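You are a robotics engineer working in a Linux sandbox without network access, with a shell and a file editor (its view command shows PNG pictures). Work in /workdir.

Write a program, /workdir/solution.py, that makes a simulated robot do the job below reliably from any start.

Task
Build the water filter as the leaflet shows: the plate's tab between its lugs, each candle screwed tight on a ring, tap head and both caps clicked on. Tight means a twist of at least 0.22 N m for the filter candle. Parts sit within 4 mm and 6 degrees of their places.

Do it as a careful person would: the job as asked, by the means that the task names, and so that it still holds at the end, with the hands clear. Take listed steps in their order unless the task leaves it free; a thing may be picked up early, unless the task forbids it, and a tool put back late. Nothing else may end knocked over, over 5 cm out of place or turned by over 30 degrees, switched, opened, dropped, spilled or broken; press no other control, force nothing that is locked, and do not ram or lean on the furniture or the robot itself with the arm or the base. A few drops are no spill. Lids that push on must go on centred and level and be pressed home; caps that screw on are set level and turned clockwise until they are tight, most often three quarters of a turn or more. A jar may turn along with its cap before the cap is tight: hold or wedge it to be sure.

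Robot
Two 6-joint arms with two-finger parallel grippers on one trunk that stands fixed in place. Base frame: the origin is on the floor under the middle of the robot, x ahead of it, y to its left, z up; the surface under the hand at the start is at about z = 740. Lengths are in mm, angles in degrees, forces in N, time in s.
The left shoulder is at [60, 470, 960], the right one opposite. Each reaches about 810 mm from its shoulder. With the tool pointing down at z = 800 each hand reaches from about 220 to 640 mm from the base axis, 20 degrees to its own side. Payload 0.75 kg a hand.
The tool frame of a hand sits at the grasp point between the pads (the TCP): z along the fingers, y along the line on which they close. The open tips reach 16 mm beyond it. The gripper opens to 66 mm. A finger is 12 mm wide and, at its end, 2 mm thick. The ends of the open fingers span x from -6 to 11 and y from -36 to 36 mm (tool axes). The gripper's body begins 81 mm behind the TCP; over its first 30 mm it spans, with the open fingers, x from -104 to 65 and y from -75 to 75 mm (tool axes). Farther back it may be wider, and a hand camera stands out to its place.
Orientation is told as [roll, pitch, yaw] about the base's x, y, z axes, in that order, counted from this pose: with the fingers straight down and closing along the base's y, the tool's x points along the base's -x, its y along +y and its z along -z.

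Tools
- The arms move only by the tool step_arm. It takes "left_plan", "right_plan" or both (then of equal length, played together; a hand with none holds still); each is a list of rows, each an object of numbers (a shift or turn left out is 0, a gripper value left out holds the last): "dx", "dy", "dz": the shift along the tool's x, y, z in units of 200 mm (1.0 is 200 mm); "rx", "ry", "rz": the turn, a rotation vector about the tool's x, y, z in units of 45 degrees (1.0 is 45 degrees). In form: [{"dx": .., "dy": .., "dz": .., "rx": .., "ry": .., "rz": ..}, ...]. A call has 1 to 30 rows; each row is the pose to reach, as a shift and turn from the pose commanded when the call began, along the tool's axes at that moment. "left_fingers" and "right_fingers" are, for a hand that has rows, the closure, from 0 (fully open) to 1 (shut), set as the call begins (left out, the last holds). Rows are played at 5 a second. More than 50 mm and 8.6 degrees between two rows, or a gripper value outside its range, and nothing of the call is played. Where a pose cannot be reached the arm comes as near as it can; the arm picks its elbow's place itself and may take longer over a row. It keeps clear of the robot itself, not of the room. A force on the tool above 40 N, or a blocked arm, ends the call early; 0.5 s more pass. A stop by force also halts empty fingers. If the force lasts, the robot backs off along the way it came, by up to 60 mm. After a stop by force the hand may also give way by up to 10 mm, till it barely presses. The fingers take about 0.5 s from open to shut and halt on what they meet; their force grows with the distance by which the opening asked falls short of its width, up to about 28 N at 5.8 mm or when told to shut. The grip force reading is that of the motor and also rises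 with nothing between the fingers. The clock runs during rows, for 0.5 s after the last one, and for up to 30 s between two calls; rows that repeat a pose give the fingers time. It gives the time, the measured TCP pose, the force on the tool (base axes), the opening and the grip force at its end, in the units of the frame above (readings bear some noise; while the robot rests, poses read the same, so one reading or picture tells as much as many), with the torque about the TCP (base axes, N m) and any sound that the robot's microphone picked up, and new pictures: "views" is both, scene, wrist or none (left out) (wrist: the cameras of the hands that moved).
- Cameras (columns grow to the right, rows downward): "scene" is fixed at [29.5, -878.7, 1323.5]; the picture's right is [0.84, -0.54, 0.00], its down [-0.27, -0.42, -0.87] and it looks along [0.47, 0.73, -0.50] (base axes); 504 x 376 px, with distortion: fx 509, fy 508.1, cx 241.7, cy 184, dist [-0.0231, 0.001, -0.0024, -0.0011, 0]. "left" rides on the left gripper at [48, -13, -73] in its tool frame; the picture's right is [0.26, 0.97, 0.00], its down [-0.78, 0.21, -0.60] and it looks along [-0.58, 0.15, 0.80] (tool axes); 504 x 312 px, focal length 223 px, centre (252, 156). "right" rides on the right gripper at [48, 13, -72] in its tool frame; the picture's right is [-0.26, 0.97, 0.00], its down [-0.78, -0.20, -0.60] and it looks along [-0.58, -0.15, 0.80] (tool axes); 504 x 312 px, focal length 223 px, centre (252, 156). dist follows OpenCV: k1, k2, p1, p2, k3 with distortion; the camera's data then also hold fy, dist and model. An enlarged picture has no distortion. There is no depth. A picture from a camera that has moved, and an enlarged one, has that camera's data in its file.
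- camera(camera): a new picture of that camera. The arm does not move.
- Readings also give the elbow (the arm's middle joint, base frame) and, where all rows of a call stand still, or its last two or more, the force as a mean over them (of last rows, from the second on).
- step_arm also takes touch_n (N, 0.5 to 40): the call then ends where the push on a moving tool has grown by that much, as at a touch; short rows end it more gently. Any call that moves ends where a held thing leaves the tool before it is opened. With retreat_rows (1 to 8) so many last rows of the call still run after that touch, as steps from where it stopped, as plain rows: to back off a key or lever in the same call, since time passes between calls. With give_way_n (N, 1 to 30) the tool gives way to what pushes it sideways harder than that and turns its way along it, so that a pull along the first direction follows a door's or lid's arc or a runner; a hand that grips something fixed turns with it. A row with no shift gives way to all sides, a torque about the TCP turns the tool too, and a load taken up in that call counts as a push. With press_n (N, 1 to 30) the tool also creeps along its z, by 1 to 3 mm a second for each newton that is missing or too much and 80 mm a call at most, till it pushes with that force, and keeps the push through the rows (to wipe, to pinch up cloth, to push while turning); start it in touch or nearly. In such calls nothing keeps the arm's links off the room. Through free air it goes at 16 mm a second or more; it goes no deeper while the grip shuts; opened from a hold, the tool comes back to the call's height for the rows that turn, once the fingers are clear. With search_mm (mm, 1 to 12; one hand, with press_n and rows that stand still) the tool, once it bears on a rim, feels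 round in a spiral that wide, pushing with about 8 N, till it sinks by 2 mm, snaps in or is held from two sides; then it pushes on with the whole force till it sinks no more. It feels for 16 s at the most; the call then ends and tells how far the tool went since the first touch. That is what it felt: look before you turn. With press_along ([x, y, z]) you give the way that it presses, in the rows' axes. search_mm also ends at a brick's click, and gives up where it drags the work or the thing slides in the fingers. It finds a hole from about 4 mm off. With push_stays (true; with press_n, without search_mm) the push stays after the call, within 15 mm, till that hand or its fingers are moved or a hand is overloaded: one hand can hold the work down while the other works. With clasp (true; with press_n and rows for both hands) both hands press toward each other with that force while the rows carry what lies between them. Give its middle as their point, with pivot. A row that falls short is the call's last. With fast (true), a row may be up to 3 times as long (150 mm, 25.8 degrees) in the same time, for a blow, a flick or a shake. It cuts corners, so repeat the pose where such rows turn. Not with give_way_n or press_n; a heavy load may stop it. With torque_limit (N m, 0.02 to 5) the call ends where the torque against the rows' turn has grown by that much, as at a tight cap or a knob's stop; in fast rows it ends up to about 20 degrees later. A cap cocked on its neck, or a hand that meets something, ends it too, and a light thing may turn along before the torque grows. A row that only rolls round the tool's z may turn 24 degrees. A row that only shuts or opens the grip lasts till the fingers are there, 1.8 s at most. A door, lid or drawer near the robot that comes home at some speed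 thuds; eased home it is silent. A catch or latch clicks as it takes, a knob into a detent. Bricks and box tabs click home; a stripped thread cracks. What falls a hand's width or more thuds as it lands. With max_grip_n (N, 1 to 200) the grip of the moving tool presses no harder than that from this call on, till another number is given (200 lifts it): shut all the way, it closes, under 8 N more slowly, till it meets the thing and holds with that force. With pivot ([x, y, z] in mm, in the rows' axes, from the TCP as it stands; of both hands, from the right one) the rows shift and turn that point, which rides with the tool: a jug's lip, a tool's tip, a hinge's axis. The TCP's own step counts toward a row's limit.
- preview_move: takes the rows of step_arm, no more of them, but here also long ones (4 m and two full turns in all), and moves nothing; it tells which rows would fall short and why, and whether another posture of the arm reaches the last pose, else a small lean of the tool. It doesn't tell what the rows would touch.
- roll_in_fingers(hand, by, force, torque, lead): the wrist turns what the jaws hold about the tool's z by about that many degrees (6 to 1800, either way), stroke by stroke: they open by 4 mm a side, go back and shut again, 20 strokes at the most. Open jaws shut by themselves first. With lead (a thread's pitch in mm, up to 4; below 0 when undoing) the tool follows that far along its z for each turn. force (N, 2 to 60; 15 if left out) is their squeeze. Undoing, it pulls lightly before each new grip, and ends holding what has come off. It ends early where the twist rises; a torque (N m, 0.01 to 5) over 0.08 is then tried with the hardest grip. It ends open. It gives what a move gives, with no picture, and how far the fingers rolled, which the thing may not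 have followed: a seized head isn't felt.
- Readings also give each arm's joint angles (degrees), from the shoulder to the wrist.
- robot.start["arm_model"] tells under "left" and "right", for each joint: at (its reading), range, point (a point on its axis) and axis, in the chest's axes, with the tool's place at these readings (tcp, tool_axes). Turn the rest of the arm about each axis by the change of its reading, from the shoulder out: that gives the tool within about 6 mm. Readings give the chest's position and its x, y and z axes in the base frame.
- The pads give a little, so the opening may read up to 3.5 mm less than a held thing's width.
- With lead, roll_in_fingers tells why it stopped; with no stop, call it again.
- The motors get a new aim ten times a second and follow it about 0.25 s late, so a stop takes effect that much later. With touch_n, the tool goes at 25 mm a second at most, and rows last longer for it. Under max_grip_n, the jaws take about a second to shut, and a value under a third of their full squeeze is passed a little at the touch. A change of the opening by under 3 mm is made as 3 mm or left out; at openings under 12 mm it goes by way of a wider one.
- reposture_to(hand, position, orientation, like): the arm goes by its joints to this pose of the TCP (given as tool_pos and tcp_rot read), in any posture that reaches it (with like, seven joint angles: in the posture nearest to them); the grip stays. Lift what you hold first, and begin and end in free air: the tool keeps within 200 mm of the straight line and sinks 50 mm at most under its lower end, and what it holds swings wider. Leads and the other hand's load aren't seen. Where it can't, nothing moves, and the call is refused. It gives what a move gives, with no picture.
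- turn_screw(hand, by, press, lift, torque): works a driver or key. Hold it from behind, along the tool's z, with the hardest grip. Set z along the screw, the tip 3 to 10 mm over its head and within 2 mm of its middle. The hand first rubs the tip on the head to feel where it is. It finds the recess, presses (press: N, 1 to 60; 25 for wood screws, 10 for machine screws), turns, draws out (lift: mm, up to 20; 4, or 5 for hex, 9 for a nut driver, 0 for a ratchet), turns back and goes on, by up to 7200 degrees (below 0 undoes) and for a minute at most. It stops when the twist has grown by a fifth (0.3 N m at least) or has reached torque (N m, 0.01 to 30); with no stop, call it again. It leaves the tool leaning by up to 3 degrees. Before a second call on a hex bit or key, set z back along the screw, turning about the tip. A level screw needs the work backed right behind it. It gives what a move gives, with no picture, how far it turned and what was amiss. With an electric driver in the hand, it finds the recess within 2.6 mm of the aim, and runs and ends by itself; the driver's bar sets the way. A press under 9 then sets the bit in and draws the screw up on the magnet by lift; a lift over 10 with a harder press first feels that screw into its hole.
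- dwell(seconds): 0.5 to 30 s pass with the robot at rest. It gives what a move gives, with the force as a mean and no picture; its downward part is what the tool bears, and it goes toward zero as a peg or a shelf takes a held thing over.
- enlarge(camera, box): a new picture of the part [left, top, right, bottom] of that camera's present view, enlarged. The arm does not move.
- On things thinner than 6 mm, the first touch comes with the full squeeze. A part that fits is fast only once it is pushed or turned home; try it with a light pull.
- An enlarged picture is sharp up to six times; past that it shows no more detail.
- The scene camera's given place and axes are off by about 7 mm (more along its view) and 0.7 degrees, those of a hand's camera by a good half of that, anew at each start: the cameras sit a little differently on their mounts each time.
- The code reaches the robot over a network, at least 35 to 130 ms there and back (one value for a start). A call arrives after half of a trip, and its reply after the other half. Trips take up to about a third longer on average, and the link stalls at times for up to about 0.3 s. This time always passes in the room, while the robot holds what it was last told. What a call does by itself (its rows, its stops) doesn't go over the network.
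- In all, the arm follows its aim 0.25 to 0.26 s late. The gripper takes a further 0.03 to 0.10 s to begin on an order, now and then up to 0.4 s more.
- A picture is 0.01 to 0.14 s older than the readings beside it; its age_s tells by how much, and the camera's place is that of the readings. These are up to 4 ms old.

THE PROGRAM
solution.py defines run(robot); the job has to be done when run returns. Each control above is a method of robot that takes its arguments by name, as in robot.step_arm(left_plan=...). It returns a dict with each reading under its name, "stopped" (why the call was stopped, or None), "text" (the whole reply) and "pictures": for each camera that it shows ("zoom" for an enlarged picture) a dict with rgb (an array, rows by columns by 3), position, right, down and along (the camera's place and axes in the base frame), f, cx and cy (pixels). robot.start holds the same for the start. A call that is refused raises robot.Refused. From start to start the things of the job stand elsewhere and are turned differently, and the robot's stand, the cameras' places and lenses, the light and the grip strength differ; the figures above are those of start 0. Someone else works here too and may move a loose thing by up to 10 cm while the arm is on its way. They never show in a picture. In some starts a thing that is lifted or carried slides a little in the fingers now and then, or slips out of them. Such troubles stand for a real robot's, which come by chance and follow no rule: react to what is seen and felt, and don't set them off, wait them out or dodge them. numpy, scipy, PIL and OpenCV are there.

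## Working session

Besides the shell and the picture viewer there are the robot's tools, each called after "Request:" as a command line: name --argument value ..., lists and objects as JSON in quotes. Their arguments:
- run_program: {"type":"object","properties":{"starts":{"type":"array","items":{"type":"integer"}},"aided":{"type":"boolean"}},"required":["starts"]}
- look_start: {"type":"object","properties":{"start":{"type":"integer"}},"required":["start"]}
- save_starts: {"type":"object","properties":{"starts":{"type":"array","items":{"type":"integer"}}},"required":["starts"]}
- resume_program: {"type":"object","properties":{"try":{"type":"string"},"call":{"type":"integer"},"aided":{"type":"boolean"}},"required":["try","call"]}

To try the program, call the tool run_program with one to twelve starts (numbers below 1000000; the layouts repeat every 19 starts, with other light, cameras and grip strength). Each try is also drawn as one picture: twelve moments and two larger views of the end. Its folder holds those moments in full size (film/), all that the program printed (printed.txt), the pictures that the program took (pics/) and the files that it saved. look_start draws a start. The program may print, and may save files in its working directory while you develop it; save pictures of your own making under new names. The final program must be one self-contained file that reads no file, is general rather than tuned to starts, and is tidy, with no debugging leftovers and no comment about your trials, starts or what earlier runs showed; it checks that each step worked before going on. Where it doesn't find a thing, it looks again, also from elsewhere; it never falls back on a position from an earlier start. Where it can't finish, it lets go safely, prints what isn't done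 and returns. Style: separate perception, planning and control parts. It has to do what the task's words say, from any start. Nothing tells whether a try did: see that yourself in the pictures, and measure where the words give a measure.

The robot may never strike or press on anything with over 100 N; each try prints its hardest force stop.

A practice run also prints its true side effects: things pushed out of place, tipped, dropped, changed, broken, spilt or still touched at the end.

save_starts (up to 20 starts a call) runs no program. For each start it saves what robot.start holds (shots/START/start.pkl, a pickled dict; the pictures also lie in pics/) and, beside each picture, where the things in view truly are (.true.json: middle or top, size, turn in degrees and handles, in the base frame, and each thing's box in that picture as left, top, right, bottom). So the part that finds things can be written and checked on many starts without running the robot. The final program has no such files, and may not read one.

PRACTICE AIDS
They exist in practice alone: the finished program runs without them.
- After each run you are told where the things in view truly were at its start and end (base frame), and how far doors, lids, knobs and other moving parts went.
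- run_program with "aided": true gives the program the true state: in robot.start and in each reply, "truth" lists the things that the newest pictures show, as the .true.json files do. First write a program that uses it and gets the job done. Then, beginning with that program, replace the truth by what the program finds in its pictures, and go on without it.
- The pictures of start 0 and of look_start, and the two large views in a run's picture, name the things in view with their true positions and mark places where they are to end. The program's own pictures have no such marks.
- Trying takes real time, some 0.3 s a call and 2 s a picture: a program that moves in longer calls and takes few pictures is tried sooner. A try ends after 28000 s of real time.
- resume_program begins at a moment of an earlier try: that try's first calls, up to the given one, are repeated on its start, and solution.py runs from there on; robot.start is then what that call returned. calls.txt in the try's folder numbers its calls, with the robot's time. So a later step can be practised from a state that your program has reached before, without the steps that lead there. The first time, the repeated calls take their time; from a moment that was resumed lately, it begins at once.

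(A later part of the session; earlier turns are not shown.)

```bash
cd /workdir; cat src2/room.py; cat src2/move.py
```

```text
from parts import *
from arm import *

# =============================================================================
# Planning: what is in the way
# =============================================================================

# Balls (x, y, z, radius) that cover a finger, y counted from its pad, and the rest of the hand, in the tool frame.
FINGER_BALLS = np.array([(x, y, z, r) for xs, y, z, r in [
    ((1, 6.5), 1, 14.2, 2.3), ((0, 7), 2.3, 8, 3.2), ((-3, 3, 9), 3.5, 1, 4), ((-5, 2, 9), 6, -8, 6),
    ((-7, 1, 9), 9, -19, 8), ((-8, 9), 12, -32, 11), ((-10, 4, 17), 14, -48, 13), ((-8, 12), 14, -68, 14)] for x in xs])
HAND_BALLS = np.array([(x, y, -98, 19) for x in (-15, 15) for y in (-60, -30, 0, 30, 60)] + [
    (0, 0, -125, 38), (0, 0, -160, 36), (0, 0, -200, 38), (48, -12, -78, 18), (48, 12, -78, 18), (35, 0, -95, 18),
    (-80, 0, -120, 32), (-50, 0, -135, 24)], float)
FOREARM_RADIUS = 38.0
CRUISE = 900.0  # hand and load travel above this height, which clears the loose parts even if they have been moved

# Furniture: the robot's own stand in the base frame, the leaflet and the wall behind the board in the board's frame.
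ROBOT_STAND = Shape(boxes=[("", (-200, -600, 0), (205, 600, 825))])
LEAFLET_STAND, LEAFLET_POSE = Shape(boxes=[("", (0, -60, 0), (150, 600, 330))]), pose([185.0, 0.0, -12.0], rot_y(22.0))
WALL = Shape(boxes=[("", (310, -1000, -12), (500, 1000, 800))])


# How far a part may be from the pose expected of it: shifts (mm) and turns (degrees) along the base axes.
STANDING = vec(30.0, 30.0, 0.6, 0.2, 0.2, 10.0)
SEATED = vec(30.0, 30.0, 1.0, 0.4, 0.4, 10.0)
LOOSE = vec(30.0, 30.0, 6.0, 6.0, 6.0, 10.0)


class Part:
    """A part as far as it is known. It is lost till it has been found, and has a seat once it is fitted."""

    def __init__(self, kind, T, shape=None):
        self.kind, self.shape = kind, shape or SHAPES[kind]
        self.seat, self.lost = None, True
        self.expect(T, LOOSE)

    def expect(self, T, spread):
        """Begins a new stay: earlier sightings no longer tell where the part is."""
        self.stay = Stay(self.shape, T, spread)

    def renew(self, T=None):
        """Begins a new stay that rests as the last one did, after the part may have slid."""
        T = self.pose if T is None else T
        self.expect(slid(self.stay.expected, T), self.stay.spread)
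        self.stay.pose = T

    def rests_like(self, T, spread):
        """Takes the height and the lean that are expected in this stay from pose T."""
        self.stay.expected, self.stay.spread = slid(T, self.pose), spread

    @property
    def pose(self):
        return self.stay.pose

    @property
    def centre(self):
        return apply(self.pose, self.shape.centre)

    @property
    def lean(self):
        return angle_between(axis_of(self.pose), UP)


class Room:
    """What is known to stand on the table."""

    reserved = ()  # shapes and poses that nothing may be set down on

    def __init__(self):
        self.board, self.holders = None, []
        self.parts = [Part(kind, pose(UP * BOARD_TOP)) for kind in INVENTORY]

    def of_kind(self, kind):
        return [part for part in self.parts if part.kind == kind]

    def the(self, kind):
        return self.of_kind(kind)[0]

    def stack(self):
        return [part for part in self.parts if part.kind == "tank" or part.seat is not None]

    def datum(self):
        """The part of the filter that shows best from above."""
        return [part for part in self.stack() if part.kind in ("tank", "plate", "lid")][-1]

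    def open_seat(self):
        """The seat that is to be filled next."""
        return next(seat for seat in LEAFLET if all(part.seat is not seat for part in self.parts))

    def deck(self, points):
        """The height of the filter's top under each point; beyond its rim, the rim's."""
        datum = self.datum()
        beyond = np.linalg.norm((points - place_of(datum.pose))[..., :2], axis=-1) > 83.0
        return datum.pose[2, 3] + DECKS[datum.kind] + 8.5 * beyond

    def support(self, point):
        """The height of what a thing would come to rest on if it dropped from a point."""
        datum = self.datum()
        over_filter = datum.kind in DECKS and norm((point - place_of(datum.pose))[:2]) < 83.0
        return float(self.deck(point) if over_filter else self.ground(point))

    def move_stack(self, before, after, without=()):
        """Moves the filter's parts along with one of them, which has slid from one pose to another."""
        for part in self.stack():
            if part not in without:
                part.renew(slid(before, after) @ inverse(before) @ part.pose)

    def fog(self):
        """The height up to which the parts that are lost may stand anywhere."""
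        return max([(part.pose[2, 3] if part.seat else BOARD_TOP) + part.shape.hull[:, 2].max()
                    for part in self.parts if part.lost], default=TABLE_TOP)

    def seat_pose(self, seat):
        return self.the(seat.carrier).pose @ pose(seat.place)

    def on_board(self, points):
        """The points in the board's frame."""
        return apply(inverse(self.board), points)

    def ground(self, points, margin=0.0):
        """The height of the board or the table under each point."""
        if self.board is None:
            return np.full(np.shape(points)[:-1], BOARD_TOP)
        over = (np.abs(self.on_board(points)[..., :2]) < BOARD_HALF + np.asarray(margin)[..., None]).all(-1)
        return np.where(over, BOARD_TOP, TABLE_TOP)

    def ground_lines(self):
        """The ends of the straight edges that the board and the tables show."""
        corners = [vec(x, y, 0.0) * [*BOARD_HALF, 1.0] for x, y in ((-1, -1), (1, -1), (1, 1), (-1, 1))]
        lines = [(a + UP * z, b + UP * z) for a, b in zip(corners, corners[1:] + corners[:1]) for z in (0.0, TABLE_TOP - BOARD_TOP)]
        corner = vec(TABLE_FRONT, TABLE_SEAM, TABLE_TOP - BOARD_TOP)
        return apply(self.board, lines + [(corner, corner + [0.0, 1300.0, 0.0]), (corner, corner + [500.0, 0.0, 0.0])])

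    def things(self, without=()):
        return ([(part.shape, part.pose) for part in self.parts if part not in without and not part.lost]
                + [(shape, pose([*stay.pose[:2, 3], BOARD_TOP])) for shape, stay in self.holders])

    def strays(self):
        """The lost parts at the places where they were last known to be."""
        return [(part.shape, part.pose) for part in self.parts if part.lost and part.centre[:2].any()]

    @property
    def leaflet(self):
        return LEAFLET_STAND, self.board @ LEAFLET_POSE

    def obstacles(self, without=()):
        behind = [] if self.board is None else [self.leaflet, (WALL, self.board)]
        tall_strays = [(shape, T) for shape, T in self.strays() if shape.size > 50.0]
        return self.things(without) + tall_strays + [(ROBOT_STAND, pose())] + behind


def outline_of(shape, T, spacing=12.0):
    """Points round the ground that a shape covers."""
    corners = cv2.convexHull(apply(T, shape.hull)[:, :2].astype(np.float32))[:, 0]
    corners = np.vstack([corners, corners[0]])
    lengths = np.r_[0.0, np.cumsum(np.linalg.norm(np.diff(corners, axis=0), axis=1))]
    steps = np.linspace(0.0, lengths[-1], int(lengths[-1] / spacing) + 8, endpoint=False)
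    return np.c_[np.interp(steps, lengths, corners[:, 0]), np.interp(steps, lengths, corners[:, 1])]


def gap_to(obstacles, points, radii, enough=40.0):
    """The smallest gap between some balls and the obstacles, if it is less than enough."""
    for shape, T in obstacles:
        local = apply(inverse(T), points)
        near = np.linalg.norm(local - shape.centre, axis=1) - radii < shape.size + enough
        if near.any():
            enough = min(enough, float((shape.distance(local[near]) - radii[near]).min()))
    return enough


def arm_balls(arm, q, opening):
    """Centres and radii of the balls that cover the fingers, the hand and the forearm, in that order."""
    elbow, wrist, tool = arm.linkage.chain(q)
    finger = FINGER_BALLS + [0.0, opening / 2, 0.0, 0.0]
    hand = np.vstack([finger, finger * [1, -1, 1, 1], HAND_BALLS])
    forearm = np.linspace(wrist, elbow, 8)[1:]
    return np.vstack([apply(tool, hand[:, :3]), forearm]), np.r_[hand[:, 3], np.full(len(forearm), FOREARM_RADIUS)]


def posture(arm, T):
    """Joint angles for a tool pose, if they are well clear of the joints' ends and of singular postures."""
    q = arm.linkage.inverse(T)
    if q is None:
        return None
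    low, high = arm.linkage.limits.T
    inside = ((q > low + 4.0) & (q < high - 4.0)).all()
    return q if inside and 28.0 < q[2] < 150.0 and abs(q[3]) < 115.0 and q[4] > 14.0 else None


def loaded_balls(arm, q, opening=None, load=None):
    """The arm's balls, and the points of a load (part, pose in the tool frame) or else of what it holds."""
    points, radii = arm_balls(arm, q, arm.opening if opening is None else opening)
    part, in_hand = load or (arm.held, arm.in_hand)
    if part is None:
        return points, radii
    skin = apply(arm.linkage.forward(q) @ in_hand, part.shape.skin)
    return np.vstack([points, skin]), np.r_[radii, np.zeros(len(skin))]


def lowest(arm, q):
    points, radii = loaded_balls(arm, q)
    return float((points[:, 2] - radii).min())


def free_gap(room, arm, q, opening=None, load=None):
    """The gap that the arm and its load have to everything that is known, at this posture."""
    points, radii = loaded_balls(arm, q, opening, load)
    above = float((points[:, 2] - radii - room.ground(points, radii + 10.0)).min())
    return min(above, gap_to(room.obstacles([load[0] if load else arm.held]), points, radii))


def joint_line(a, b, step=4.0):
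    count = int(np.abs((b - a) * [1.0, 1.0, 1.0, 0.7, 0.7, 0.55]).max() / step) + 1
    return list(np.linspace(a, b, count + 1)[1:])


def route(room, arm, goal):
    """A joint path from the arm's posture to the goal, with a wide margin to all things if there is one."""
    for margin, give in ((28.0, 2.0), (14.0, 5.0)):
        path = route_with_margin(room, arm, goal, margin, give)
        if path is not None:
            return path
    raise Setback(f"the {arm.side} arm has no free way")


def route_with_margin(room, arm, goal, margin, give):
    """A path that keeps high and has this margin, or about its ends as much as they have less some give; or None."""
    start, floor = arm.joints, max(CRUISE, room.fog() + 15.0)
    ends = [(place_of(arm.linkage.forward(q)), free_gap(room, arm, q) - give) for q in (start, goal)]

    def clear(a, b):
        for q in joint_line(a, b, 2.0):
            tcp = place_of(arm.linkage.forward(q))
            if free_gap(room, arm, q) < min([margin] + [gap + 0.15 * norm((tcp - end)[:2]) for end, gap in ends]):
                return False
            if lowest(arm, q) < floor and min(norm((tcp - end)[:2]) for end, _ in ends) > 70.0:
                return False
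        return True

    def ways_out(q):
        """Paths that lift the tool from a posture, higher and higher, drawn in to the shoulder where they must."""
        path, T = [q], arm.linkage.forward(q)
        inward = unit((arm.linkage.shoulder - place_of(T)) * [1.0, 1.0, 0.0])
        yield path
        for _ in range(14):
            for shift in (UP * 30.0, UP * 25.0 + inward * 15.0, UP * 15.0 + inward * 25.0):
                higher = posture(arm, shifted(T, shift))
                if higher is not None and clear(path[-1], higher):
                    path, T = path + [higher], shifted(T, shift)
                    break
            else:
                return
            yield path

    if clear(start, goal):
        return joint_line(start, goal)
    outs, ins = list(ways_out(start)), list(ways_out(goal))

    def height(path):
        return arm.linkage.forward(path[-1])[2, 3]

    levels = np.arange(min(height(outs[0]), height(ins[0])) + 30.0, max(height(outs[-1]), height(ins[-1])) + 30.0, 30.0)
    tried = set()
    for level in levels:
        out, into = (min(paths, key=lambda path: abs(height(path) - level)) for paths in (outs, ins))
        if (len(out), len(into)) not in tried:
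            tried.add((len(out), len(into)))
            if clear(out[-1], into[-1]):
                return out[1:] + joint_line(out[-1], into[-1]) + into[-2::-1]
    rng = np.random.default_rng(0)
    for _ in range(60):
        via = (outs[-1][-1] + ins[-1][-1]) / 2 + rng.normal(size=6) * [15, 15, 15, 5, 10, 5] + [0, -15, 0, 0, 0, 0]
        if posture(arm, arm.linkage.forward(via)) is not None and clear(outs[-1][-1], via) and clear(via, ins[-1][-1]):
            return outs[-1][1:] + joint_line(outs[-1][-1], via) + joint_line(via, ins[-1][-1]) + ins[-1][-2::-1]
    return None


def look_pose(arm, target, distance, R):
    """The tool pose with these axes whose camera has the target at that distance, just short of the fingertips."""
    eye = place_of(arm.mount)
    sight = unit(vec(0.0, 0.0, 62.0) - eye)
    return pose(target - R @ (eye + sight * distance), R)


def looks_at(room, arm, target, distance, wish):
    """Free postures that look at the target, first those that are nearest to the wished side, tilt and roll."""
    ahead = heading(target - arm.linkage.shoulder)
    options = [(side, tilt, wish[2] * share, far) for side in (-40, -20, 0, 20, 40) for tilt in range(-20, 61, 10)
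               for share in (1.0, 0.5) for far in (1.0, 1.3, 1.7, 2.2)]
    options.sort(key=lambda o: abs(o[0] - wish[0]) / 2 + abs(o[1] - wish[1]) + abs(o[2] - wish[2]) / 3 + 50 * (o[3] - 1))
    for side, tilt, roll, far in options:
        q = posture(arm, look_pose(arm, target, distance * far, tool_axes(ahead + side, tilt) @ rot_z(roll)))
        if q is not None and q[2] > 44.0 and lowest(arm, q) > room.fog() + 20.0 and free_gap(room, arm, q) > 30.0:
            yield q


def find_look(room, arm, target, distance, wish, share_seen=lambda tool: 1.0):
    """The first posture to look from that shows enough of what is to be seen, or else the best of the first few."""
    best = -1.0, None
    for q in itertools.islice(looks_at(room, arm, target, distance, wish), 16):
        best = max(best, (share_seen(arm.linkage.forward(q)), q), key=lambda look: look[0])
        if best[0] > 0.6:
            break
    if best[1] is None:
        raise Setback(f"the {arm.side} arm finds no place to look from")
    return best[1]
from watch import *

# =============================================================================
# Control: moving about and looking
# =============================================================================

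# Sides, tilts and rolls of the looks at the tank that bring out an arm's errors.
CALIBRATION_LOOKS = [(0, 10, 0), (-30, 20, 70), (30, 30, -70), (20, 10, 130), (-20, 10, -130)]
TWO_SIDES = [(-20.0, 10.0, 50.0), (20.0, 10.0, -50.0)]
TABLE_MIDDLE, TABLE_HALF = vec(500.0, 0.0, BOARD_TOP), (260.0, 620.0)


class Scout:
    """The two arms as they move about and look. Only one moves at a time, while the other is parked."""

    def __init__(self, robot):
        self.left, self.right = Arm(robot, "left"), Arm(robot, "right")
        self.arms, self.room = (self.right, self.left), Room()
        self.watcher, self.parked = Watcher(self.room, self.arms), set()

    def _go(self, arm, q):
        if q is None:
            raise Setback(f"a pose is beyond the {arm.side} arm's reach")
        arm.fix_aim()
        arm.follow(route(self.room, arm, q), learn=arm.held is None)

    def park(self, arm):
        if arm not in self.parked:
            self._go(arm, posture(arm, pose([295.0, arm.linkage.shoulder[1] * 0.9, 1140.0], tool_axes(0.0))))
            self.parked.add(arm)

    def travel(self, arm, q):
        self.park(self.left if arm is self.right else self.right)
        self.parked.discard(arm)
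        self._go(arm, q)

    def look(self, arm, point, distance, wish=(0.0, 10.0, 0.0)):
        if arm.held is None:
            arm.open()
        self.travel(arm, find_look(self.room, arm, point, distance, wish))

    def look_at(self, arm, part, distance, wish=(0.0, 10.0, 0.0)):
        """Looks at a part from where other things hide little of it."""
        arm.open()
        share_seen = functools.partial(self.watcher.share_seen, arm, part)
        self.travel(arm, find_look(self.room, arm, part.centre, distance, wish, share_seen))

    def arm_for(self, point):
        """The arm that is best placed to look at a point."""
        return min(self.arms, key=lambda arm: span(arm, point) + 60.0 * (arm in self.parked) + 300.0 * (arm.held is not None))

    # ----- calibrating

    def spot_tank(self, arm):
        """Finds the tank and its turn with an arm that is not calibrated yet."""
        tank = self.room.the("tank")
        for x, y in ((450.0, 0.0), (560.0, -150.0), (560.0, 150.0)):
            self.look(arm, vec(x, y, 800.0), 480.0, (0.0, 20.0, 0.0))
            sweep = Sweep([arm.photograph()], self.room.ground)
            for _, T in sweep.candidates(tank.shape, turns_of(pose(), 90.0), TABLE_MIDDLE, (240.0, 360.0), 2):
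                near_side = unit((arm.linkage.shoulder - place_of(T)) * [1.0, 1.0, 0.0]) * 50.0
                self.look(arm, apply(T, tank.shape.centre) + near_side, 380.0)
                fit = self.watcher.sight_tank(arm, turns_of(T, 90.0), 50.0)
                if fit is not None:
                    tank.expect(slid(pose(UP * BOARD_TOP), fit.pose), STANDING)
                    return self.watcher.calibration.add(arm, tank.stay, fit)
        raise Setback("the tank is not to be seen")

    def calibrate(self, arm):
        """Looks at the tank from several sides, and at last from the first again to be sure that it kept still."""
        tank, calibration = self.room.the("tank"), self.watcher.calibration
        arm.feel_empty_grip()
        arm.open()
        if not tank.stay.sightings:
            self.spot_tank(arm)
        postures = [find_look(self.room, arm, apply(tank.pose, [30.0, 0.0, 120.0]), 330.0, wish) for wish in CALIBRATION_LOOKS]
        seen_from = []

        def sight(q, steady):
            self.travel(arm, q)
            fit = self.watcher.sight_tank(arm, [tank.pose], 45.0 if len(seen_from) < 2 else 25.0)
            if fit is not None and norm(apply(fit.pose, tank.shape.centre) - tank.centre) < steady:
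                calibration.add(arm, tank.stay, fit)
                seen_from.append(q)
                return True
            return False

        missed = [q for q in postures if not sight(q, 15.0 if len(seen_from) > 2 else 60.0)]
        for q in missed if len(seen_from) > 2 else ():
            sight(q, 15.0)
        if len(seen_from) < 4 or not sight(seen_from[0], 4.0):
            calibration.forget(arm)
            tank.renew()
            raise Setback("the tank has not kept still in the pictures")

    # ----- searching

    def sweep(self, points, distance=350.0):
        """Looks down on each of some points."""
        views = []
        for arm in sorted(self.arms, key=lambda arm: arm in self.parked):
            for point in [point for point in points if (point[1] > 0.0) == (arm is self.left)]:
                try:
                    self.look(arm, point, distance, (0.0, 0.0, 0.0))
                    views.append(arm.photograph())
                except Setback:
                    self.back_off(arm)
        return views

    def identify(self, part, guesses):
        """Looks at a part from two sides where a search has proposed it; tells whether it is there."""
        supposed = Part(part.kind, guesses[0], part.shape)
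        arm, distance = self.arm_for(supposed.centre), max(260.0, 2.4 * part.shape.size)
        seen = 0
        for wish in TWO_SIDES + [(0.0, 0.0, 0.0)]:
            if seen < 2:
                self.look_at(arm, part if seen else supposed, distance, wish)
                seen += self.watcher.measure(arm, part, 8.0, 10.0) if seen else self.watcher.identify(arm, part, guesses)
        if seen == 2:
            part.lost = False
            self.take_rest(part)
        return seen == 2

    def lose_filter(self):
        for part in self.room.stack():
            part.lost = True
        raise Setback("the filter has moved")

    def study_filter(self):
        """Measures the tank from three sides, and apart from it the plate, if that is on."""
        tank, datum = self.room.the("tank"), self.room.datum()
        before, parts = datum.pose, list(dict.fromkeys([datum, tank]))
        for part in parts:
            part.renew()
        for wish in ((0.0, 0.0, 0.0), (20.0, 10.0, 80.0), (-20.0, 10.0, -80.0)):
            self.look_at(self.right, tank, 2.0 * tank.shape.size, wish)
            if not any([self.watcher.measure(self.right, part, 14.0, 8.0) for part in parts]):
                self.lose_filter()
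        self.room.move_stack(before, datum.pose, parts)

    def take_rest(self, part):
        """Trusts the level of the board or the table more than the pictures for a part that stands on it."""
        foot = place_of(part.pose)
        levels = self.room.support(foot) + vec(0.0, HOLDERS[part.kind][1] if part.kind in HOLDERS else 0.0)
        level = levels[np.abs(levels - foot[2]).argmin()]
        if part.lean < 3.0 and abs(foot[2] - level) < 3.5:
            part.rests_like(pose(UP * level), STANDING)
            self.watcher.calibration.solve()

    def search_stack(self, views, middle, half):
        """Looks for the tank with all that has been fitted to it, as one thing."""
        room, tank = self.room, self.room.the("tank")
        whole = Part("tank", tank.pose, joined([(part.shape, inverse(tank.pose) @ part.pose) for part in room.stack()]))
        for guesses in Sweep(views, room.ground).proposals("tank", whole.shape, middle, half, 2, False):
            if self.identify(whole, guesses) and whole.lean < 8.0:
                room.move_stack(tank.pose, whole.pose, [tank])
                tank.expect(whole.stay.expected, whole.stay.spread)
                tank.stay.pose = whole.pose
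                for part in room.stack():
                    part.lost = False
                return

    def search(self, views, middle, half, thorough, ground=None, fallen=None):
        """Looks for the lost parts within a rectangle, first in some views and then from close by.

        A fallen part that has none of its usual rests is looked for at any lean.
        """
        room = self.room
        if room.the("tank").lost:
            self.search_stack(views, middle, half)
        sweep, open_to_view = Sweep(views, ground or room.ground), room.stack() if thorough else []
        sweep.explain_lines(room.ground_lines())
        sweep.explain_edges([(part.shape, part.pose) for part in open_to_view if not part.lost])
        for shape, T in room.things(open_to_view) + [room.leaflet]:
            sweep.explain(shape, T)
        for kind in dict.fromkeys(INVENTORY[1:]):
            lost = [part for part in room.of_kind(kind) if part.lost and not part.seat]
            for guesses in sweep.proposals(kind, SHAPES[kind], middle, half, len(lost) + 2, thorough) if lost else ():
                if self.identify(lost[0], guesses):
                    sweep.explain(lost[0].shape, lost.pop(0).pose)
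                if not lost:
                    break
        if fallen is not None and fallen.lost:
            any(self.identify(fallen, guesses) for guesses in sweep.tumbles(fallen.kind, fallen.shape, middle, half, 3))

    def search_filter(self, part):
        """Looks for a part that may have dropped into its seat or onto the filter's top."""
        room, seat, datum = self.room, self.room.open_seat(), self.room.datum()
        if seat.kind == part.kind and self.identify(part, [shifted(room.seat_pose(seat), UP * seat.catch)]):
            return
        if datum.kind in DECKS and part.shape.size < 80.0:
            middle, views = apply(datum.pose, UP * DECKS[datum.kind]), []
            for wish in TWO_SIDES + [(0.0, 0.0, 0.0)]:
                self.look(self.right, middle, 280.0, wish)
                views.append(self.right.photograph())
            self.search(views, middle, (80.0, 80.0), True, room.deck, part)

    def table_points(self, ys):
        rows = (330.0, 470.0, 610.0)
        return [vec(x, y, BOARD_TOP) for k, y in enumerate(ys) for x in (rows if k % 2 else rows[::-1])]

    def survey(self):
        """Finds the board and the parts on it."""
        room = self.room
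        views = self.sweep(self.table_points((110.0, 280.0, 450.0, -450.0, -280.0, -110.0)))
        room.board = find_board(views, place_of(room.the("tank").pose))
        self.search(views, place_of(room.board), BOARD_HALF + [40.0, 110.0], False)
        self.find_lost()
        room.holders = [(HOLDERS[part.kind][0], part.stay) for part in room.parts if part.kind in HOLDERS]

    def find_lost(self):
        """Looks round the place where a lost part was last, and failing that all over the table."""
        tank = self.room.the("tank")
        for part in [part for part in self.room.parts if not part.seat and part.centre[:2].any()]:
            middle = vec(*part.centre[:2], BOARD_TOP)
            if part.lost and not tank.lost and norm((middle - tank.centre)[:2]) < 180.0:
                self.search_filter(part)
            if part.lost:
                self.search(self.sweep(middle + circle(90.0, count=4)), middle, (170.0, 170.0), True, None, part)
        if any(part.lost for part in self.room.parts):
            views = self.sweep(self.table_points((90.0, 260.0, 430.0, 580.0, -760.0, -600.0, -430.0, -260.0, -90.0)), 320.0)
            self.search(views, TABLE_MIDDLE - [0.0, 100.0, 0.0], (260.0, 760.0), True)
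        for part in self.room.parts:
            if part.lost:
                raise Setback(f"the {part.kind} is not to be found")

    def back_off(self, arm):
        """Draws the hand back from whatever it is close to: along the fingers if it is empty, else upwards."""
        if free_gap(self.room, arm, arm.joints) < 15.0 or not arm.aim_known:
            away = -axis_of(arm.tool) if arm.held is None else UP
            with contextlib.suppress(Setback):
                arm.glide(shifted(arm.tool, away * 35.0), step=10.0)
```

```bash
cd /workdir; cat src2/arm.py; cat src2/watch.py; cat src2/devlog.py; cat ed.py build.py
```

```text
from kin import *
from calib import *

# =============================================================================
# Control: one arm
# =============================================================================

FULL_OPENING = 66.0
JOINT_STIFFNESS = vec(2.0, 2.8, 5.0, 1.0, 1.0, 0.3)  # N m per degree

# How far (degrees) a command has to lead each joint against friction and the arm's weight, when the joint
# rises and when it falls: a share for each of the arm's three levers, and a constant.
LAGS = np.array([
    [[0, 0, 0, 0.2], [-1.77, -0.66, -0.66, 0.33], [-0.38, -2.34, 0, 0.63], [0, 0, 0, 0.15], [0, 0, -1.1, 0.3], [0, 0, 0, 0.2]],
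    [[0, 0, 0, -0.15], [-5.25, -2.79, -2.95, -0.61], [-0.27, -3.76, 0, 0.07], [0, 0, 0, -0.13], [0, 0, -1.1, -0.25],
     [0, 0, 0, -0.15]]])


def angles_to_axes(angles):
    return Rotation.from_euler("xyz", angles, degrees=True).as_matrix() @ FINGERS_DOWN


def axes_to_angles(R):
    return Rotation.from_matrix(R @ FINGERS_DOWN).as_euler("xyz", degrees=True)


def row_for(step):
    return dict(zip(("dx", "dy", "dz", "rx", "ry", "rz"), np.r_[step[:3, 3] / 200.0, rot_log(step[:3, :3]) / 45.0].tolist()))


class Arm:
    """One arm with its gripper and camera. Its tool pose is the true one, as far as the calibration knows it."""

    def __init__(self, robot, side):
        self.robot, self.side = robot, side
        model, chest = robot.start["arm_model"][side], np.array(robot.start["chest position"])
        self.as_read, self.linkage = Linkage(model, chest), Linkage(model, chest)
        self.held, self.in_hand, self.grasp, self.weight, self.empty_opening = None, None, None, 0.0, 0.0
        self.trim, self.bare_trim, self.sounds = np.zeros((2, 6)), np.zeros((2, 6)), []
        self._note(robot.start)
        self._lose_aim()
        self.lens = View(robot.start["pictures"][side])
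        self.given_mount = self.lens.pose = inverse(self.read) @ self.lens.pose
        self.finger_fit = sight_fingers(self.lens, self.opening)
        self.correct(np.zeros(len(ERROR_SPREAD)))

    def correct(self, errors):
        self.errors, self.linkage.offsets = errors, errors[:6]
        self.linkage.base = pose(self.linkage.shoulder + errors[6:9], rot([*errors[9:11], 0.0]))
        self.mount = self.given_mount @ pose(errors[11:14], rot(errors[14:]))

    @property
    def tool(self):
        return self.linkage.forward(self.joints)

    @property
    def clicked(self):
        return any("snap" in sound or "click" in sound for sound in self.sounds)

    def _note(self, reply):
        self.joints = np.array(reply[self.side + "_joint angles"])[JOINTS]
        self._note_pose(pose(reply[self.side + "_tool_pos"], angles_to_axes(reply[self.side + "_tcp_rot"])))
        self.opening = reply[self.side + "_grip_width"]
        self.force = np.array(reply[self.side + "_contact_force"])
        self.moment = np.array(reply[self.side + "_moment"])
        self.sounds += [line for line in reply.get("text", "").splitlines() if line.startswith("heard")]
        return reply

    def _note_pose(self, read):
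        """Takes the joints from the pose as read, which has finer digits than they have."""
        solved = self.as_read.inverse(read)
        self.read = read
        if solved is not None and np.abs(solved - self.joints).max() < 20.0:
            self.joints = solved

    def _lose_aim(self):
        self.aim, self.aim_known = self.read, False

    def lags(self, q):
        """How far each joint's command has to lead the joint, when it rises and when it falls."""
        return LAGS @ np.r_[self.linkage.levers(q), 1.0] + self.trim + self.lead_for(q, UP * self.weight)

    def lead_for(self, q, force):
        """How far the joints' commands have to lead for the TCP to exert a force."""
        return np.degrees(self.linkage.jacobian(q)[:3].T @ force) / 1000.0 / JOINT_STIFFNESS if force.any() else 0.0

    def fix_aim(self):
        """Gives the arm an absolute command, so that the relative rows start from a known pose. Needs free air."""
        if not self.aim_known:
            aim = self.as_read.forward(self.joints + self.lags(self.joints).mean(0))
            try:
                self._note(self.robot.reposture_to(hand=self.side, position=place_of(aim).tolist(),
                                                   orientation=axes_to_angles(aim[:3, :3]).tolist()))
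                self.aim, self.aim_known = aim, True
            except self.robot.Refused:
                pass

    def play(self, commands, **options):
        """Plays joint commands as rows; returns why they were stopped, if they were."""
        poses = [self.aim]
        for command in commands:
            poses += between(poses[-1], self.as_read.forward(command), 48.0, 8.3)
        return self._play_poses(poses, options)

    def roll(self, angle, step=8.3, **options):
        """Turns the tool about its own axis and leaves the rest of the command as it is."""
        count = int(abs(angle) / step) + 1
        return self._play_poses([self.aim @ pose(R=rot_z(a)) for a in np.linspace(0.0, angle, count + 1)], options)

    def _play_poses(self, poses, options):
        for first in range(1, len(poses), 30):
            rows = [row_for(inverse(self.aim) @ T) for T in poses[first:first + 30]]
            reply = self._note(self.robot.step_arm(**{self.side + "_plan": rows}, **options))
            self.aim = poses[first + len(rows) - 1]
            if reply["stopped"] or "reach" in reply["text"]:
                self._lose_aim()
                return reply["stopped"] or "out of reach"
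        return None

    def follow(self, path, learn=False, push=None, **options):
        """Goes along a joint path, with each command led by what friction, weight and a push will take from it."""
        at, way, commands = self.joints, np.zeros(6), []
        for q in path:
            moving = np.abs(q - at) > 0.05
            way = np.where(moving, np.sign(q - at), way)
            rising, falling = self.lags(q)
            side = way.copy()
            if self.weight > 5.0:
                side[1:3] = np.where(way[1:3] == 0, 0.6 * way[2:0:-1], way[1:3])
            lead = (rising + falling + side * (rising - falling)) / 2 + (0.0 if push is None else self.lead_for(q, push))
            if not commands and len(path) > 1:
                commands.append(at + lead)
            at = np.where(moving, q, at)
            commands.append(at + lead)
        stopped = self.play(commands + commands[-1:], **options)
        if stopped:
            raise Setback(f"the {self.side} arm stopped: {stopped}")
        if learn:
            miss = np.clip(at - self.joints, -0.8, 0.8) * np.abs(way)
            self.trim += 0.3 * miss * np.where([way > 0, way < 0], 1.0, 0.5)

    def line(self, T, step=25.0):
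        """The joint path of a straight line to a pose."""
        path = [self.linkage.inverse(X) for X in between(self.tool, T, step, 6.0)]
        if any(q is None for q in path):
            raise Setback(f"a pose is beyond the {self.side} arm's reach")
        return path

    def glide(self, T, step=25.0, **options):
        self.follow(self.line(T, step), **options)

    def settle(self, T, within=0.6, tries=5):
        """Corrects the pose in free air till it is close enough; its height may be less exact."""
        for _ in range(tries):
            miss = difference(T, self.tool)
            if norm(miss[:3] * [1.0, 1.0, 0.4]) < within and norm(miss[3:]) < within:
                break
            self.glide(T, learn=True)

    def _work_fingers(self, closure, force):
        still = {self.side + "_plan": [{"dx": 0.0}] * 2, self.side + "_fingers": float(closure)}
        if self._note(self.robot.step_arm(**still, max_grip_n=force))["stopped"]:
            self._lose_aim()

    def open(self, width=FULL_OPENING):
        if abs(self.opening - width) > 3.0:
            self._work_fingers(1.0 - min(width, FULL_OPENING) / FULL_OPENING, 200)

    def shut(self, force=200):
        self._work_fingers(1.0, force)

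    def feel_empty_grip(self):
        self.shut()
        self.empty_opening = self.opening

    def take(self, part, grasp):
        self.held, self.grasp, self.in_hand, self.bare_trim = part, grasp, inverse(self.tool) @ part.pose, self.trim.copy()
        self.sounds.clear()

    def release(self):
        """Takes all push off the held part and opens the fingers."""
        self.held, self.trim, self.weight = None, self.bare_trim, 0.0
        if self.aim_known:
            self.play([self.joints + self.lags(self.joints).mean(0)] * 2)
        self.open(self.grasp.opening)

    def photograph(self, points=None, margin=0.0):
        """A view from the hand's camera with the fingers masked, enlarged to some points and a margin round them."""
        self.lens.pose = self.tool @ self.mount
        box = None if points is None else self.lens.box_round(points, margin)
        if box is None:
            view = View(self.robot.camera(camera=self.side)["pictures"][self.side])
        else:
            view = View(self.robot.enlarge(camera=self.side, box=box.tolist())["pictures"]["zoom"])
        self._note_pose(view.pose @ inverse(self.given_mount))
        return self.placed(view, self.tool)

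    def placed(self, view, tool):
        """The view as the camera has it at this tool pose."""
        view.pose, view.hidden = tool @ self.mount, np.zeros_like(view.hidden)
        for piece in Fingers(self.opening).pieces():
            view.hide(apply(tool, piece), 0.8)
        return view
from haul import *
from find import *

# =============================================================================
# Perception: measuring the parts with the hands' cameras
# =============================================================================

GOOD_FIT = 0.36
UNCALIBRATED = vec(30.0, 30.0, 30.0, 5.0, 5.0, 8.0)
IN_HAND_SPREAD = vec(3.0, 0.8, 3.0, 2.0, 5.0, 2.5)


class Watcher:
    """Keeps the room's poses and the arms' calibration true to the pictures."""

    def __init__(self, room, arms):
        self.room, self.calibration = room, Calibration(arms)

    def _prepared(self, view, arm, part):
        """The view, told what may hide the part; through a clear part the lines of other things show, too."""
        view.blockers = self.room.things([part, arm.held])
        if arm.held not in (None, part):
            view.blockers.append((arm.held.shape, view.pose @ inverse(arm.mount) @ arm.in_hand))
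        for shape, T in view.blockers if part.shape.clear else ():
            view.hide_edges(shape, T, 2.0)
        return view

    def view_of(self, arm, part, T, margin):
        return self._prepared(arm.photograph(apply(T, part.shape.hull), margin), arm, part)

    def share_seen(self, arm, part, tool):
        """The share of a part's edges that the camera would show at this tool pose."""
        edges = Edges(part.shape, part.pose, self._prepared(arm.placed(arm.lens, tool), arm, part))
        return len(edges.points) / max(edges.total, 1)

    def _is_other(self, arm, part, fit):
        """Whether a fit has found another part of the same kind."""
        twins = [other for other in self.room.of_kind(part.kind) if other not in (part, arm.held) and not other.lost]
        return any(norm(other.centre - apply(fit.pose, part.shape.centre)) < 20.0 for other in twins)

    def sight_tank(self, arm, guesses, slack):
        """The fit of the tank and of its turn in the view of an arm that may not be calibrated yet, or None."""
        tank = self.room.the("tank")
        view = self.view_of(arm, tank, guesses[0], slack + 10.0)
        fit = best_fit(tank.shape, guesses, view, slack, UNCALIBRATED)
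        if len(guesses) > 1:
            fit = best_fit(tank.shape, turns_of(fit.pose, 12.0), view, 4.0, UNCALIBRATED)
        return fit if fit.score > GOOD_FIT + 0.06 else None

    def identify(self, arm, part, guesses):
        """Tells whether the part has about one of these poses, and if so takes that for its pose."""
        view = self.view_of(arm, part, guesses[0], 30.0)
        aslant = [T for T in guesses if 15.0 < angle_between(axis_of(T), UP) < 120.0]
        guesses = guesses + [turned(T, rot_z(angle), apply(T, part.shape.centre)) for T in aslant for angle in range(30, 360, 30)]
        if part.kind in KEYED:
            guesses = turns_of(guesses[0], 120.0)
        fits = [best_fit(part.shape, [T], view, 16.0, vec(15, 15, 5, 6, 6, 8), reach=4.0) for T in guesses]
        if part.kind == "plate":
            fit = max(fits, key=lambda fit: tab_score(fit.pose, view))
            fit.score *= tab_score(fit.pose, view) > CHANCE
        else:
            fit = max(fits, key=lambda fit: fit.gain * (1.2 if angle_between(axis_of(fit.pose), UP) < 10.0 else 1.0))
        if fit.score < GOOD_FIT + 0.04 or fit.share < 0.3 or self._is_other(arm, part, fit):
            return False
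        part.expect(fit.pose, LOOSE)
        self.calibration.add(arm, part.stay, fit)
        return True

    def measure(self, arm, part, slack=8.0, steady=3.0):
        """Looks for a part within some slack of its pose. Where it has moved more than steady, a new stay begins."""
        view = self.view_of(arm, part, part.pose, slack + 4.0)
        spread = np.r_[slack, slack, part.stay.spread[2:5] + [0.8, 0.4, 0.4], 5.0]
        fit = best_fit(part.shape, [part.pose], view, slack, spread, reach=part.stay.spread[3] / 3.0)
        may_have_turned = part.kind in KEYED and slack > 15.0
        if may_have_turned:
            turns = [part.pose @ pose(R=rot_z(side * turn)) for turn in (7.0, 14.0, 21.0, 28.0) for side in (-1, 1)]
            other = best_fit(part.shape, turns, view, slack, spread, reach=part.stay.spread[3] / 3.0)
            fit = other if other.score > fit.score + 0.02 and other.gain > fit.gain + 3.0 else fit
        if fit.score < GOOD_FIT or self._is_other(arm, part, fit):
            return False
        if may_have_turned and part.kind == "plate":
            here, *elsewhere = [tab_score(T, view) for T in turns_of(fit.pose, 120.0)]
            if max(elsewhere) > max(GOOD_FIT, 2.0 * here):
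                return False
        turn = abs(wrap(yaw_of(fit.pose) - yaw_of(part.pose))) if part.kind in KEYED else 0.0
        if norm(apply(fit.pose, part.shape.centre) - part.centre) > steady or turn > 2.5:
            part.renew(fit.pose)
        self.calibration.add(arm, part.stay, fit)
        return True

    def missing_neighbours(self, arm, point):
        """The tall parts near a point that the camera should show where they are believed to be, but does not."""
        picture, missing = arm.photograph(), []
        for part in self.room.parts:
            if part is not arm.held and not part.lost and not part.seat and part.shape.size > 50.0 \
                    and norm((part.centre - point)[:2]) < 200.0 + part.shape.size:
                view = self._prepared(arm.placed(picture, arm.tool), arm, part)
                edges = Edges(part.shape, part.pose, view)
                if len(edges.points) > 0.6 * edges.total and \
                        best_fit(part.shape, [part.pose], view, 10.0, STANDING).score < GOOD_FIT - 0.06:
                    missing.append(part)
        return missing

    def measure_in_hand(self, arm):
        """Finds how the held part lies between the fingers; a clear one shows well enough only over the dark board."""
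        part, T = arm.held, arm.tool @ arm.in_hand
        if part.shape.clear and self.room.ground(place_of(T), -50.0) < BOARD_TOP:
            return False
        view = self.view_of(arm, part, T, 10.0)
        tool = arm.tool
        T, pads = tool @ arm.in_hand, apply(tool, [PAD_MIDDLE, 0.0, 6.0])
        stiffness, pivot = stiffness_along(tool, IN_HAND_SPREAD), apply(inverse(T), pads)
        swings = [turned(T, rot_z(angle), pads) for angle in ((0, -2, 2, -4, 4, -6, 6) if arm.grasp.on_wall else (0,))]
        fit = best_fit(part.shape, swings, view, 4.0, stiffness, pivot)
        if fit.share < 0.14 or fit.share < 0.2 and not arm.grasp.on_wall:
            return False
        if fit.score < GOOD_FIT + 0.08:
            slips = [shifted(turned(T, rot(tool[:3, 1] * angle), pads), -UP * sink)
                     for angle in (0, -10, 10, -22, 22, -36, 36) for sink in (0.0, 7.0)]
            other = best_fit(part.shape, slips, view, 12.0, stiffness, pivot)
            fit = other if other.score > fit.score + 0.08 and other.share > 0.14 else fit
        found = fit.score > (GOOD_FIT + 0.2 if part.shape.clear else GOOD_FIT - 0.06)
        if found:
            arm.in_hand = inverse(tool) @ fit.pose
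        return found
"""Development only: logging patches and the checkpoint runner."""
from job import *
from dev import *
import watch, work, harness, glob, contextlib, traceback, os
N=[0]; PICS=[True]
KIND={id(v):k for k,v in SHAPES.items()}
_best=watch.best_fit
def logged(shape,guesses,view,slack,spread,pivot=None,reach=0.0):
    t=time.process_time(); f=_best(shape,guesses,view,slack,spread,pivot,reach); N[0]+=1; kind=KIND.get(id(shape),'whole')
    if PICS[0]: cv2.imwrite(f'm{N[0]:03d}{kind[:4].strip()}.jpg',draw(view,[(shape,f.pose)]))
    print(f'  m{N[0]} {"hand " if pivot is not None else ""}{kind} {f.score:.2f}/{f.share:.2f} d',difference(f.pose,guesses[0]),'%.1fs'%(time.process_time()-t))
    return f
watch.best_fit=logged
_glide=Arm.glide
def glide(self,T,step=25.,**o):
    h=self.tool[2,3]; _glide(self,T,step,**o); d=difference(self.tool,T)
    if abs(T[2,3]-h)<9 and ('push' in o or self.force[2]>9): print('    g z %.1f miss'%self.tool[2,3],d,'F',self.force,('push %.0f'%norm(o['push'])) if 'push' in o else '')
Arm.glide=glide
_roll=Arm.roll
def roll(self,a,*r,**o):
    r=_roll(self,a,*r,**o); print('     roll %.0f -> %.1f M %.2f z %.1f'%(a,self.joints[5],self.moment[2],self.tool[2,3]),self.force,r or ''); return r
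Arm.roll=roll
def trace(cls,name,fmt=None,after=None):
    old=getattr(cls,name)
    def new(*a,**k):
        t=time.process_time()
        if fmt: print(' >',name,fmt(*a,**k))
        r=old(*a,**k)
        if after: print(' <',name,after(r,*a,**k),'%.0fs'%(time.process_time()-t))
        return r
    setattr(cls,name,new)
import job as J
trace(Job,'identify',None,lambda r,s,p,g:(p.kind,r,len(g),show(g[0]),show(p.pose)))
trace(Job,'review',lambda s,p:(p.kind,show(p.pose)))
trace(Job,'take_hold',lambda s,a,p,g:(a.side,p.kind,g.family,show(p.pose),'call',a.robot.n),lambda r,s,a,p,g:('open',a.opening))
trace(Job,'set_down',lambda s,a,g:(a.side,show(g.pose)))
trace(Job,'lower',None,lambda r,*a,**k:'%.1f'%r)
trace(Job,'press',None,lambda r,s,a,x:(r,a.sounds))
trace(Arm,'feel_empty_grip',None,lambda r,a:a.empty_opening)
import find
trace(watch,'tab_score',None,lambda r,*a:'%.2f'%r)
trace(Job,'put_away',lambda s,a:a.side); trace(Job,'let_down',lambda s,a:a.side)
trace(J,'next_transfer',None,lambda r,room,arms,b,p,g:r and (r.arm.side,'%.1f'%r.cost,r.grasp.family,r.goal is g))
trace(Lane,'next_drag',None,lambda r,*a:(r[0].side,r[1].family,len(r[2]),show(r[2][-1])))
_heave=Job.heave
def heave(s,arm,poses):
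    _heave(s,arm,poses); want=poses[-1]@inverse(arm.grasp.pose); tr=''
    if 'truth' in arm.robot.start:
        tr=[t for t in arm.robot.camera(camera=arm.side)['truth'] if t['name']=='filter tank']
        tr=tr and (difference(true_pose(tr[0]),arm.tool@inverse(arm.grasp.pose))[[0,1,2,5]],tr[0]['tilt'])
    print('    heave miss',difference(arm.tool,poses[-1]),'F',arm.force,'el %.0f open %.1f'%(arm.joints[2],arm.opening),'true slip',tr)
Job.heave=heave
trace(J,'sits_well',None,lambda r,room,p,seat,fast:('SEATED',p.kind,r,fast,show(inverse(room.seat_pose(seat))@p.pose)))
_hook=Job.hook_in
def hook(s,arm,seat,home):
    def tr(tag):
        T=arm.robot.camera(camera=arm.side).get('truth',[]); b=[t for t in T if t['name']=='filter barrel']; c=[t['centre'] for t in T if t['name']=='filter candle']
        if b and len(c)==3:
            near=unit((place_of(arm.tool)-place_of(arm.tool@arm.in_hand))*[1,1,0]); d=np.array(b[0]['centre'])-np.mean(c,0)
            e=apply(arm.tool@arm.in_hand,SHAPES['barrel'].centre)-place_of(s.room.seat_pose(seat))
            print('    hook',tag,'true near %.1f side %.1f z %.1f tilt'%(d@near,d@np.cross(UP,near),d[2]-11),b[0]['tilt'],'believed %.1f %.1f %.1f'%(e@near,e@np.cross(UP,near),e[2]-68),arm.force)
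    tr('before'); _hook(s,arm,seat,home); tr('after')
Job.hook_in=hook
_free=Job.free_hands
def free(s):
    harness.dump(s,'fail_%d.pkl'%s.right.robot.n); _free(s)
Job.free_hands=free
_sweep=Job.sweep
def sweep(s,*a,**k):
    v=_sweep(s,*a,**k)
    if s.room.board is None: pickle.dump(([dict(rgb=x.rgb,f=x.f,cx=x.cx,cy=x.cy,pose=x.pose,hidden=x.hidden) for x in v],s.room.the('tank').pose,s.right.robot.start.get('truth')),open('views.pkl','wb'))
    return v
Job.sweep=sweep
def compare(job,truth):
    for t in truth:
        k=NAMES.get(t['name'])
        if k is None: continue
        if k=='board':
            if job.room.board is not None: print('   board',show(job.room.board),show(true_pose(t)))
            continue
        c=np.array(t['centre']); mid=lambda p:apply(p.pose,p.shape.hull)
        p=min(job.room.of_kind(k),key=lambda p:norm(p.centre-c)); box=(mid(p).min(0)+mid(p).max(0))/2
        d=(place_of(p.pose)-place_of(true_pose(t))) if t['tilt']<1 else box-c
        print('   %-9s'%k,'LOST' if p.lost else '',d,'lean %.1f true %.1f'%(p.lean,t['tilt']),'yaw err %.1f'%wrap(yaw_of(p.pose)-t['yaw']+90) if k in KEYED else '')
def offsets(job):
    T=job.right.robot.camera(camera='scene').get('truth',[])
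    T={(t['name'],tuple(t['centre'])):t for t in T}.values()
    tank=[true_pose(t) for t in T if t['name']=='filter tank']
    if not tank: return
    out=[]
    for t in T:
        k=NAMES.get(t['name'])
        if k in ('plate','barrel','lid','strainer','candle') and t['centre'][2]>900:
            X=inverse(tank[0])@true_pose(t); d=X[:2,3]
            if k=='candle': d=min((d-s[:2] for s in STUDS),key=norm)
            out.append('%s(%.1f %.1f%s)'%(k[:4],*d,' y%.0f'%yaw_of(X) if k=='plate' else ''))
    B=inverse(job.room.the('tank').pose)@job.room.the('plate').pose
    print('OFFS',*out,'| believed plate (%.1f %.1f y%.1f)'%(*B[:2,3],yaw_of(B)))
_cp=Job.centre_plate
def cp(s,arm,centred):
    print('   before centring',difference(arm.tool,centred)[:3]); offsets(s); _cp(s,arm,centred); print('   after',difference(arm.tool,centred)[:3]); offsets(s)
Job.centre_plate=cp
def runner(robot,resume=None,last=99):
    robot=harness.Counting(robot); first=0
    with open('log.txt','w',buffering=1) as f, contextlib.redirect_stdout(f):
        try:
            if resume:
                start=os.getcwd().split('_')[-1]
                d='/workdir/runs/%s_%s/'%(resume[0],start)
                ck=d+resume[1]+'.pkl' if isinstance(resume[1],str) else glob.glob(d+'ck%02d_*.pkl'%resume[1])[0]
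                job=harness.load(ck,robot); robot.n=int(ck[:-4].split('_')[-1])
                first=max(int(c[-30:].split('ck')[1][:2]) for c in glob.glob(d+'ck*.pkl') if int(c[:-4].split('_')[-1])<=robot.n) if isinstance(resume[1],str) else resume[1]
            else: job=Job(robot)
            steps=job.steps()
            if resume and isinstance(resume[1],str):
                once=[1]; st=steps[first][1]
                def again():
                    if once: raise Setback('resumed%d'%once.pop())
                    st()
                steps[first]=steps[first][0],again
            for k in range(first,len(steps)+1):
                harness.dump(job,f'ck{k:02d}_{robot.n}.pkl'); print('== step',k,steps[k][0] if k<len(steps) else '','call',robot.n,'t',time.process_time()//1)
                if k==3 and 'truth' in robot.start and not resume: compare(job,robot.start['truth'])
                if k in (6,10,13,17): offsets(job)
                if k>=last: break
                if k==len(steps) or not job.persist(*steps[k]): job.withdraw(); print('END',k); break
        except Exception: traceback.print_exc(file=f)
    print(''.join(l for l in open('log.txt') if l.startswith(('While','END')) or 'Error' in l)[:600])
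def sub(f,a,b):
    f='/workdir/src2/'+f; s=open(f).read(); assert s.count(a)==1,(f,a,s.count(a)); open(f,'w').write(s.replace(a,b))
def stub(resume=None,last=99):
    open('/workdir/solution.py','w').write(f"import sys; sys.path[:0]=['/workdir/src2','/workdir']\nimport devlog\ndef run(robot): devlog.runner(robot,{resume!r},{last})\n")
"""Joins src2 into one file."""
import re,sys
ORDER='geom shapes parts fing find calib kin arm room plan haul watch move work job'.split()
out=[];extra=[]
for m in ORDER:
    s=open(f'/workdir/src2/{m}.py').read()
    s=re.sub(r'^from \w+ import \*\n','',s,flags=re.M)
    if m!='geom':
        extra+=re.findall(r'^(?:from|import) .*\n',s,flags=re.M); s=re.sub(r'^(?:from|import) .*\n','',s,flags=re.M)
    out.append(s.strip('\n'))
text='\n\n\n'.join(out)+'\n'
text=text.replace('from scipy.spatial.transform',''.join(sorted(set(extra)))+'from scipy.spatial.transform',1)
open(sys.argv[1] if len(sys.argv)>1 else '/workdir/final.py','w').write(text)
```

```bash
cd /workdir; cat /tmp/t2.py; cat src2/harness.py; ls runs/057_start62 | grep -v jpg; grep -n "While\|STEP\|step" runs/057_start62/log.txt | head -40
```

```text
import sys; sys.path[:0]=['/workdir/src2','/workdir']
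from job import *
from dev import *
import harness,time
job=harness.load('/workdir/runs/052_start45/fail_207.pkl',None)
room=job.room; arm=job.right
c=[p for p in room.of_kind('candle') if p.lean>45][0]; T0=c.pose
for yaw in range(0,360,30):
  c.expect(turned(T0,rot_z(yaw),apply(T0,c.shape.centre)),LOOSE); out=[]; t0=time.time()
  for k in range(4):
    t=next_transfer(room,job.arms,arm,c,None)
    if t is None: out.append(None); break
    out.append((round(t.cost),t.grasp.family[1:],np.round(place_of(t.result)[:2]).tolist())); c.expect(t.result,LOOSE)
    if c.lean<1: break
  print(round(heading(axis_of(T0))+yaw)%360,out,'%.0fs'%(time.time()-t0))
"""Development only: counts calls, keeps checkpoints, resumes."""
import pickle, os, io
class Counting:
    def __init__(s,robot,n=0): s._r=robot; s.start=robot.start; s.Refused=robot.Refused; s.n=n
    def __getattr__(s,k):
        f=getattr(s._r,k)
        def g(*a,**kw):
            s.n+=1; r=f(*a,**kw)
            if k not in ('camera','enlarge'):
                with open('replies.txt','a') as o: o.write(f"#{s.n} {k} { {a:(len(b) if a.endswith('plan') else b) for a,b in kw.items()} }\n"+r['text']+'\n')
            return r
        return g
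def dump(job,path):
    import parts, shapes
    names={id(v):k for k,v in parts.SHAPES.items()}
    class P(pickle.Pickler):
        def persistent_id(s,o): return 'robot' if isinstance(o,Counting) else names.get(id(o))
    with open(path,'wb') as f: P(f).dump(job)
def load(path,robot):
    import parts
    class U(pickle.Unpickler):
        def persistent_load(s,k): return robot if k=='robot' else parts.SHAPES[k]
    job=U(open(path,'rb')).load()
    for p in job.room.parts:
        if p.seat: p.seat=next(s for s in parts.LEAFLET if s.kind==p.seat.kind and abs(s.place-p.seat.place).max()<1)
    return job

def spy(Arm):
    old=Arm.play
    def play(self,commands,**o):
        before=self.joints.copy(); known=self.aim_known
        r=old(self,commands,**o)
        with open('moves.pkl','ab') as f: pickle.dump(dict(n=self.robot.n,side=self.side,before=before,cmd=commands[-1],prev=commands[-2] if len(commands)>1 else None,q=self.joints,F=self.force,M=self.moment,held=self.held and self.held.kind,stopped=r,known=known),f)
        return r
    Arm.play=play
calls.txt
ck00_0.pkl
ck01_24.pkl
ck02_40.pkl
ck03_137.pkl
ck04_309.pkl
ck05_355.pkl
ck06_420.pkl
fail_424.pkl
fail_427.pkl
fail_430.pkl
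fail_433.pkl
fail_436.pkl
fail_439.pkl
fail_442.pkl
fail_445.pkl
fail_446.pkl
film
film.png
log.txt
pics
printed.txt
replies.txt
solution.py
views.pkl
1:== step 0 calibrating the right arm call 0 t 1.0
11:== step 1 calibrating the left arm call 24 t 5.0
19:== step 2 finding the parts call 40 t 6.0
72:== step 3 placing the tank call 137 t 58.0
199:== step 4 fitting the tap head call 309 t 112.0
223:== step 5 fitting the plate call 355 t 117.0
263:== step 6 fitting the vent cap call 420 t 135.0
270:While fitting the vent cap: no arm can take the vent cap where it is.
276:While fitting the vent cap: no arm can take the vent cap where it is.
282:While fitting the vent cap: no arm can take the vent cap where it is.
288:While fitting the vent cap: no arm can take the vent cap where it is.
294:While fitting the vent cap: no arm can take the vent cap where it is.
300:While fitting the vent cap: no arm can take the vent cap where it is.
306:While fitting the vent cap: no arm can take the vent cap where it is.
312:While fitting the vent cap: no arm can take the vent cap where it is.
```

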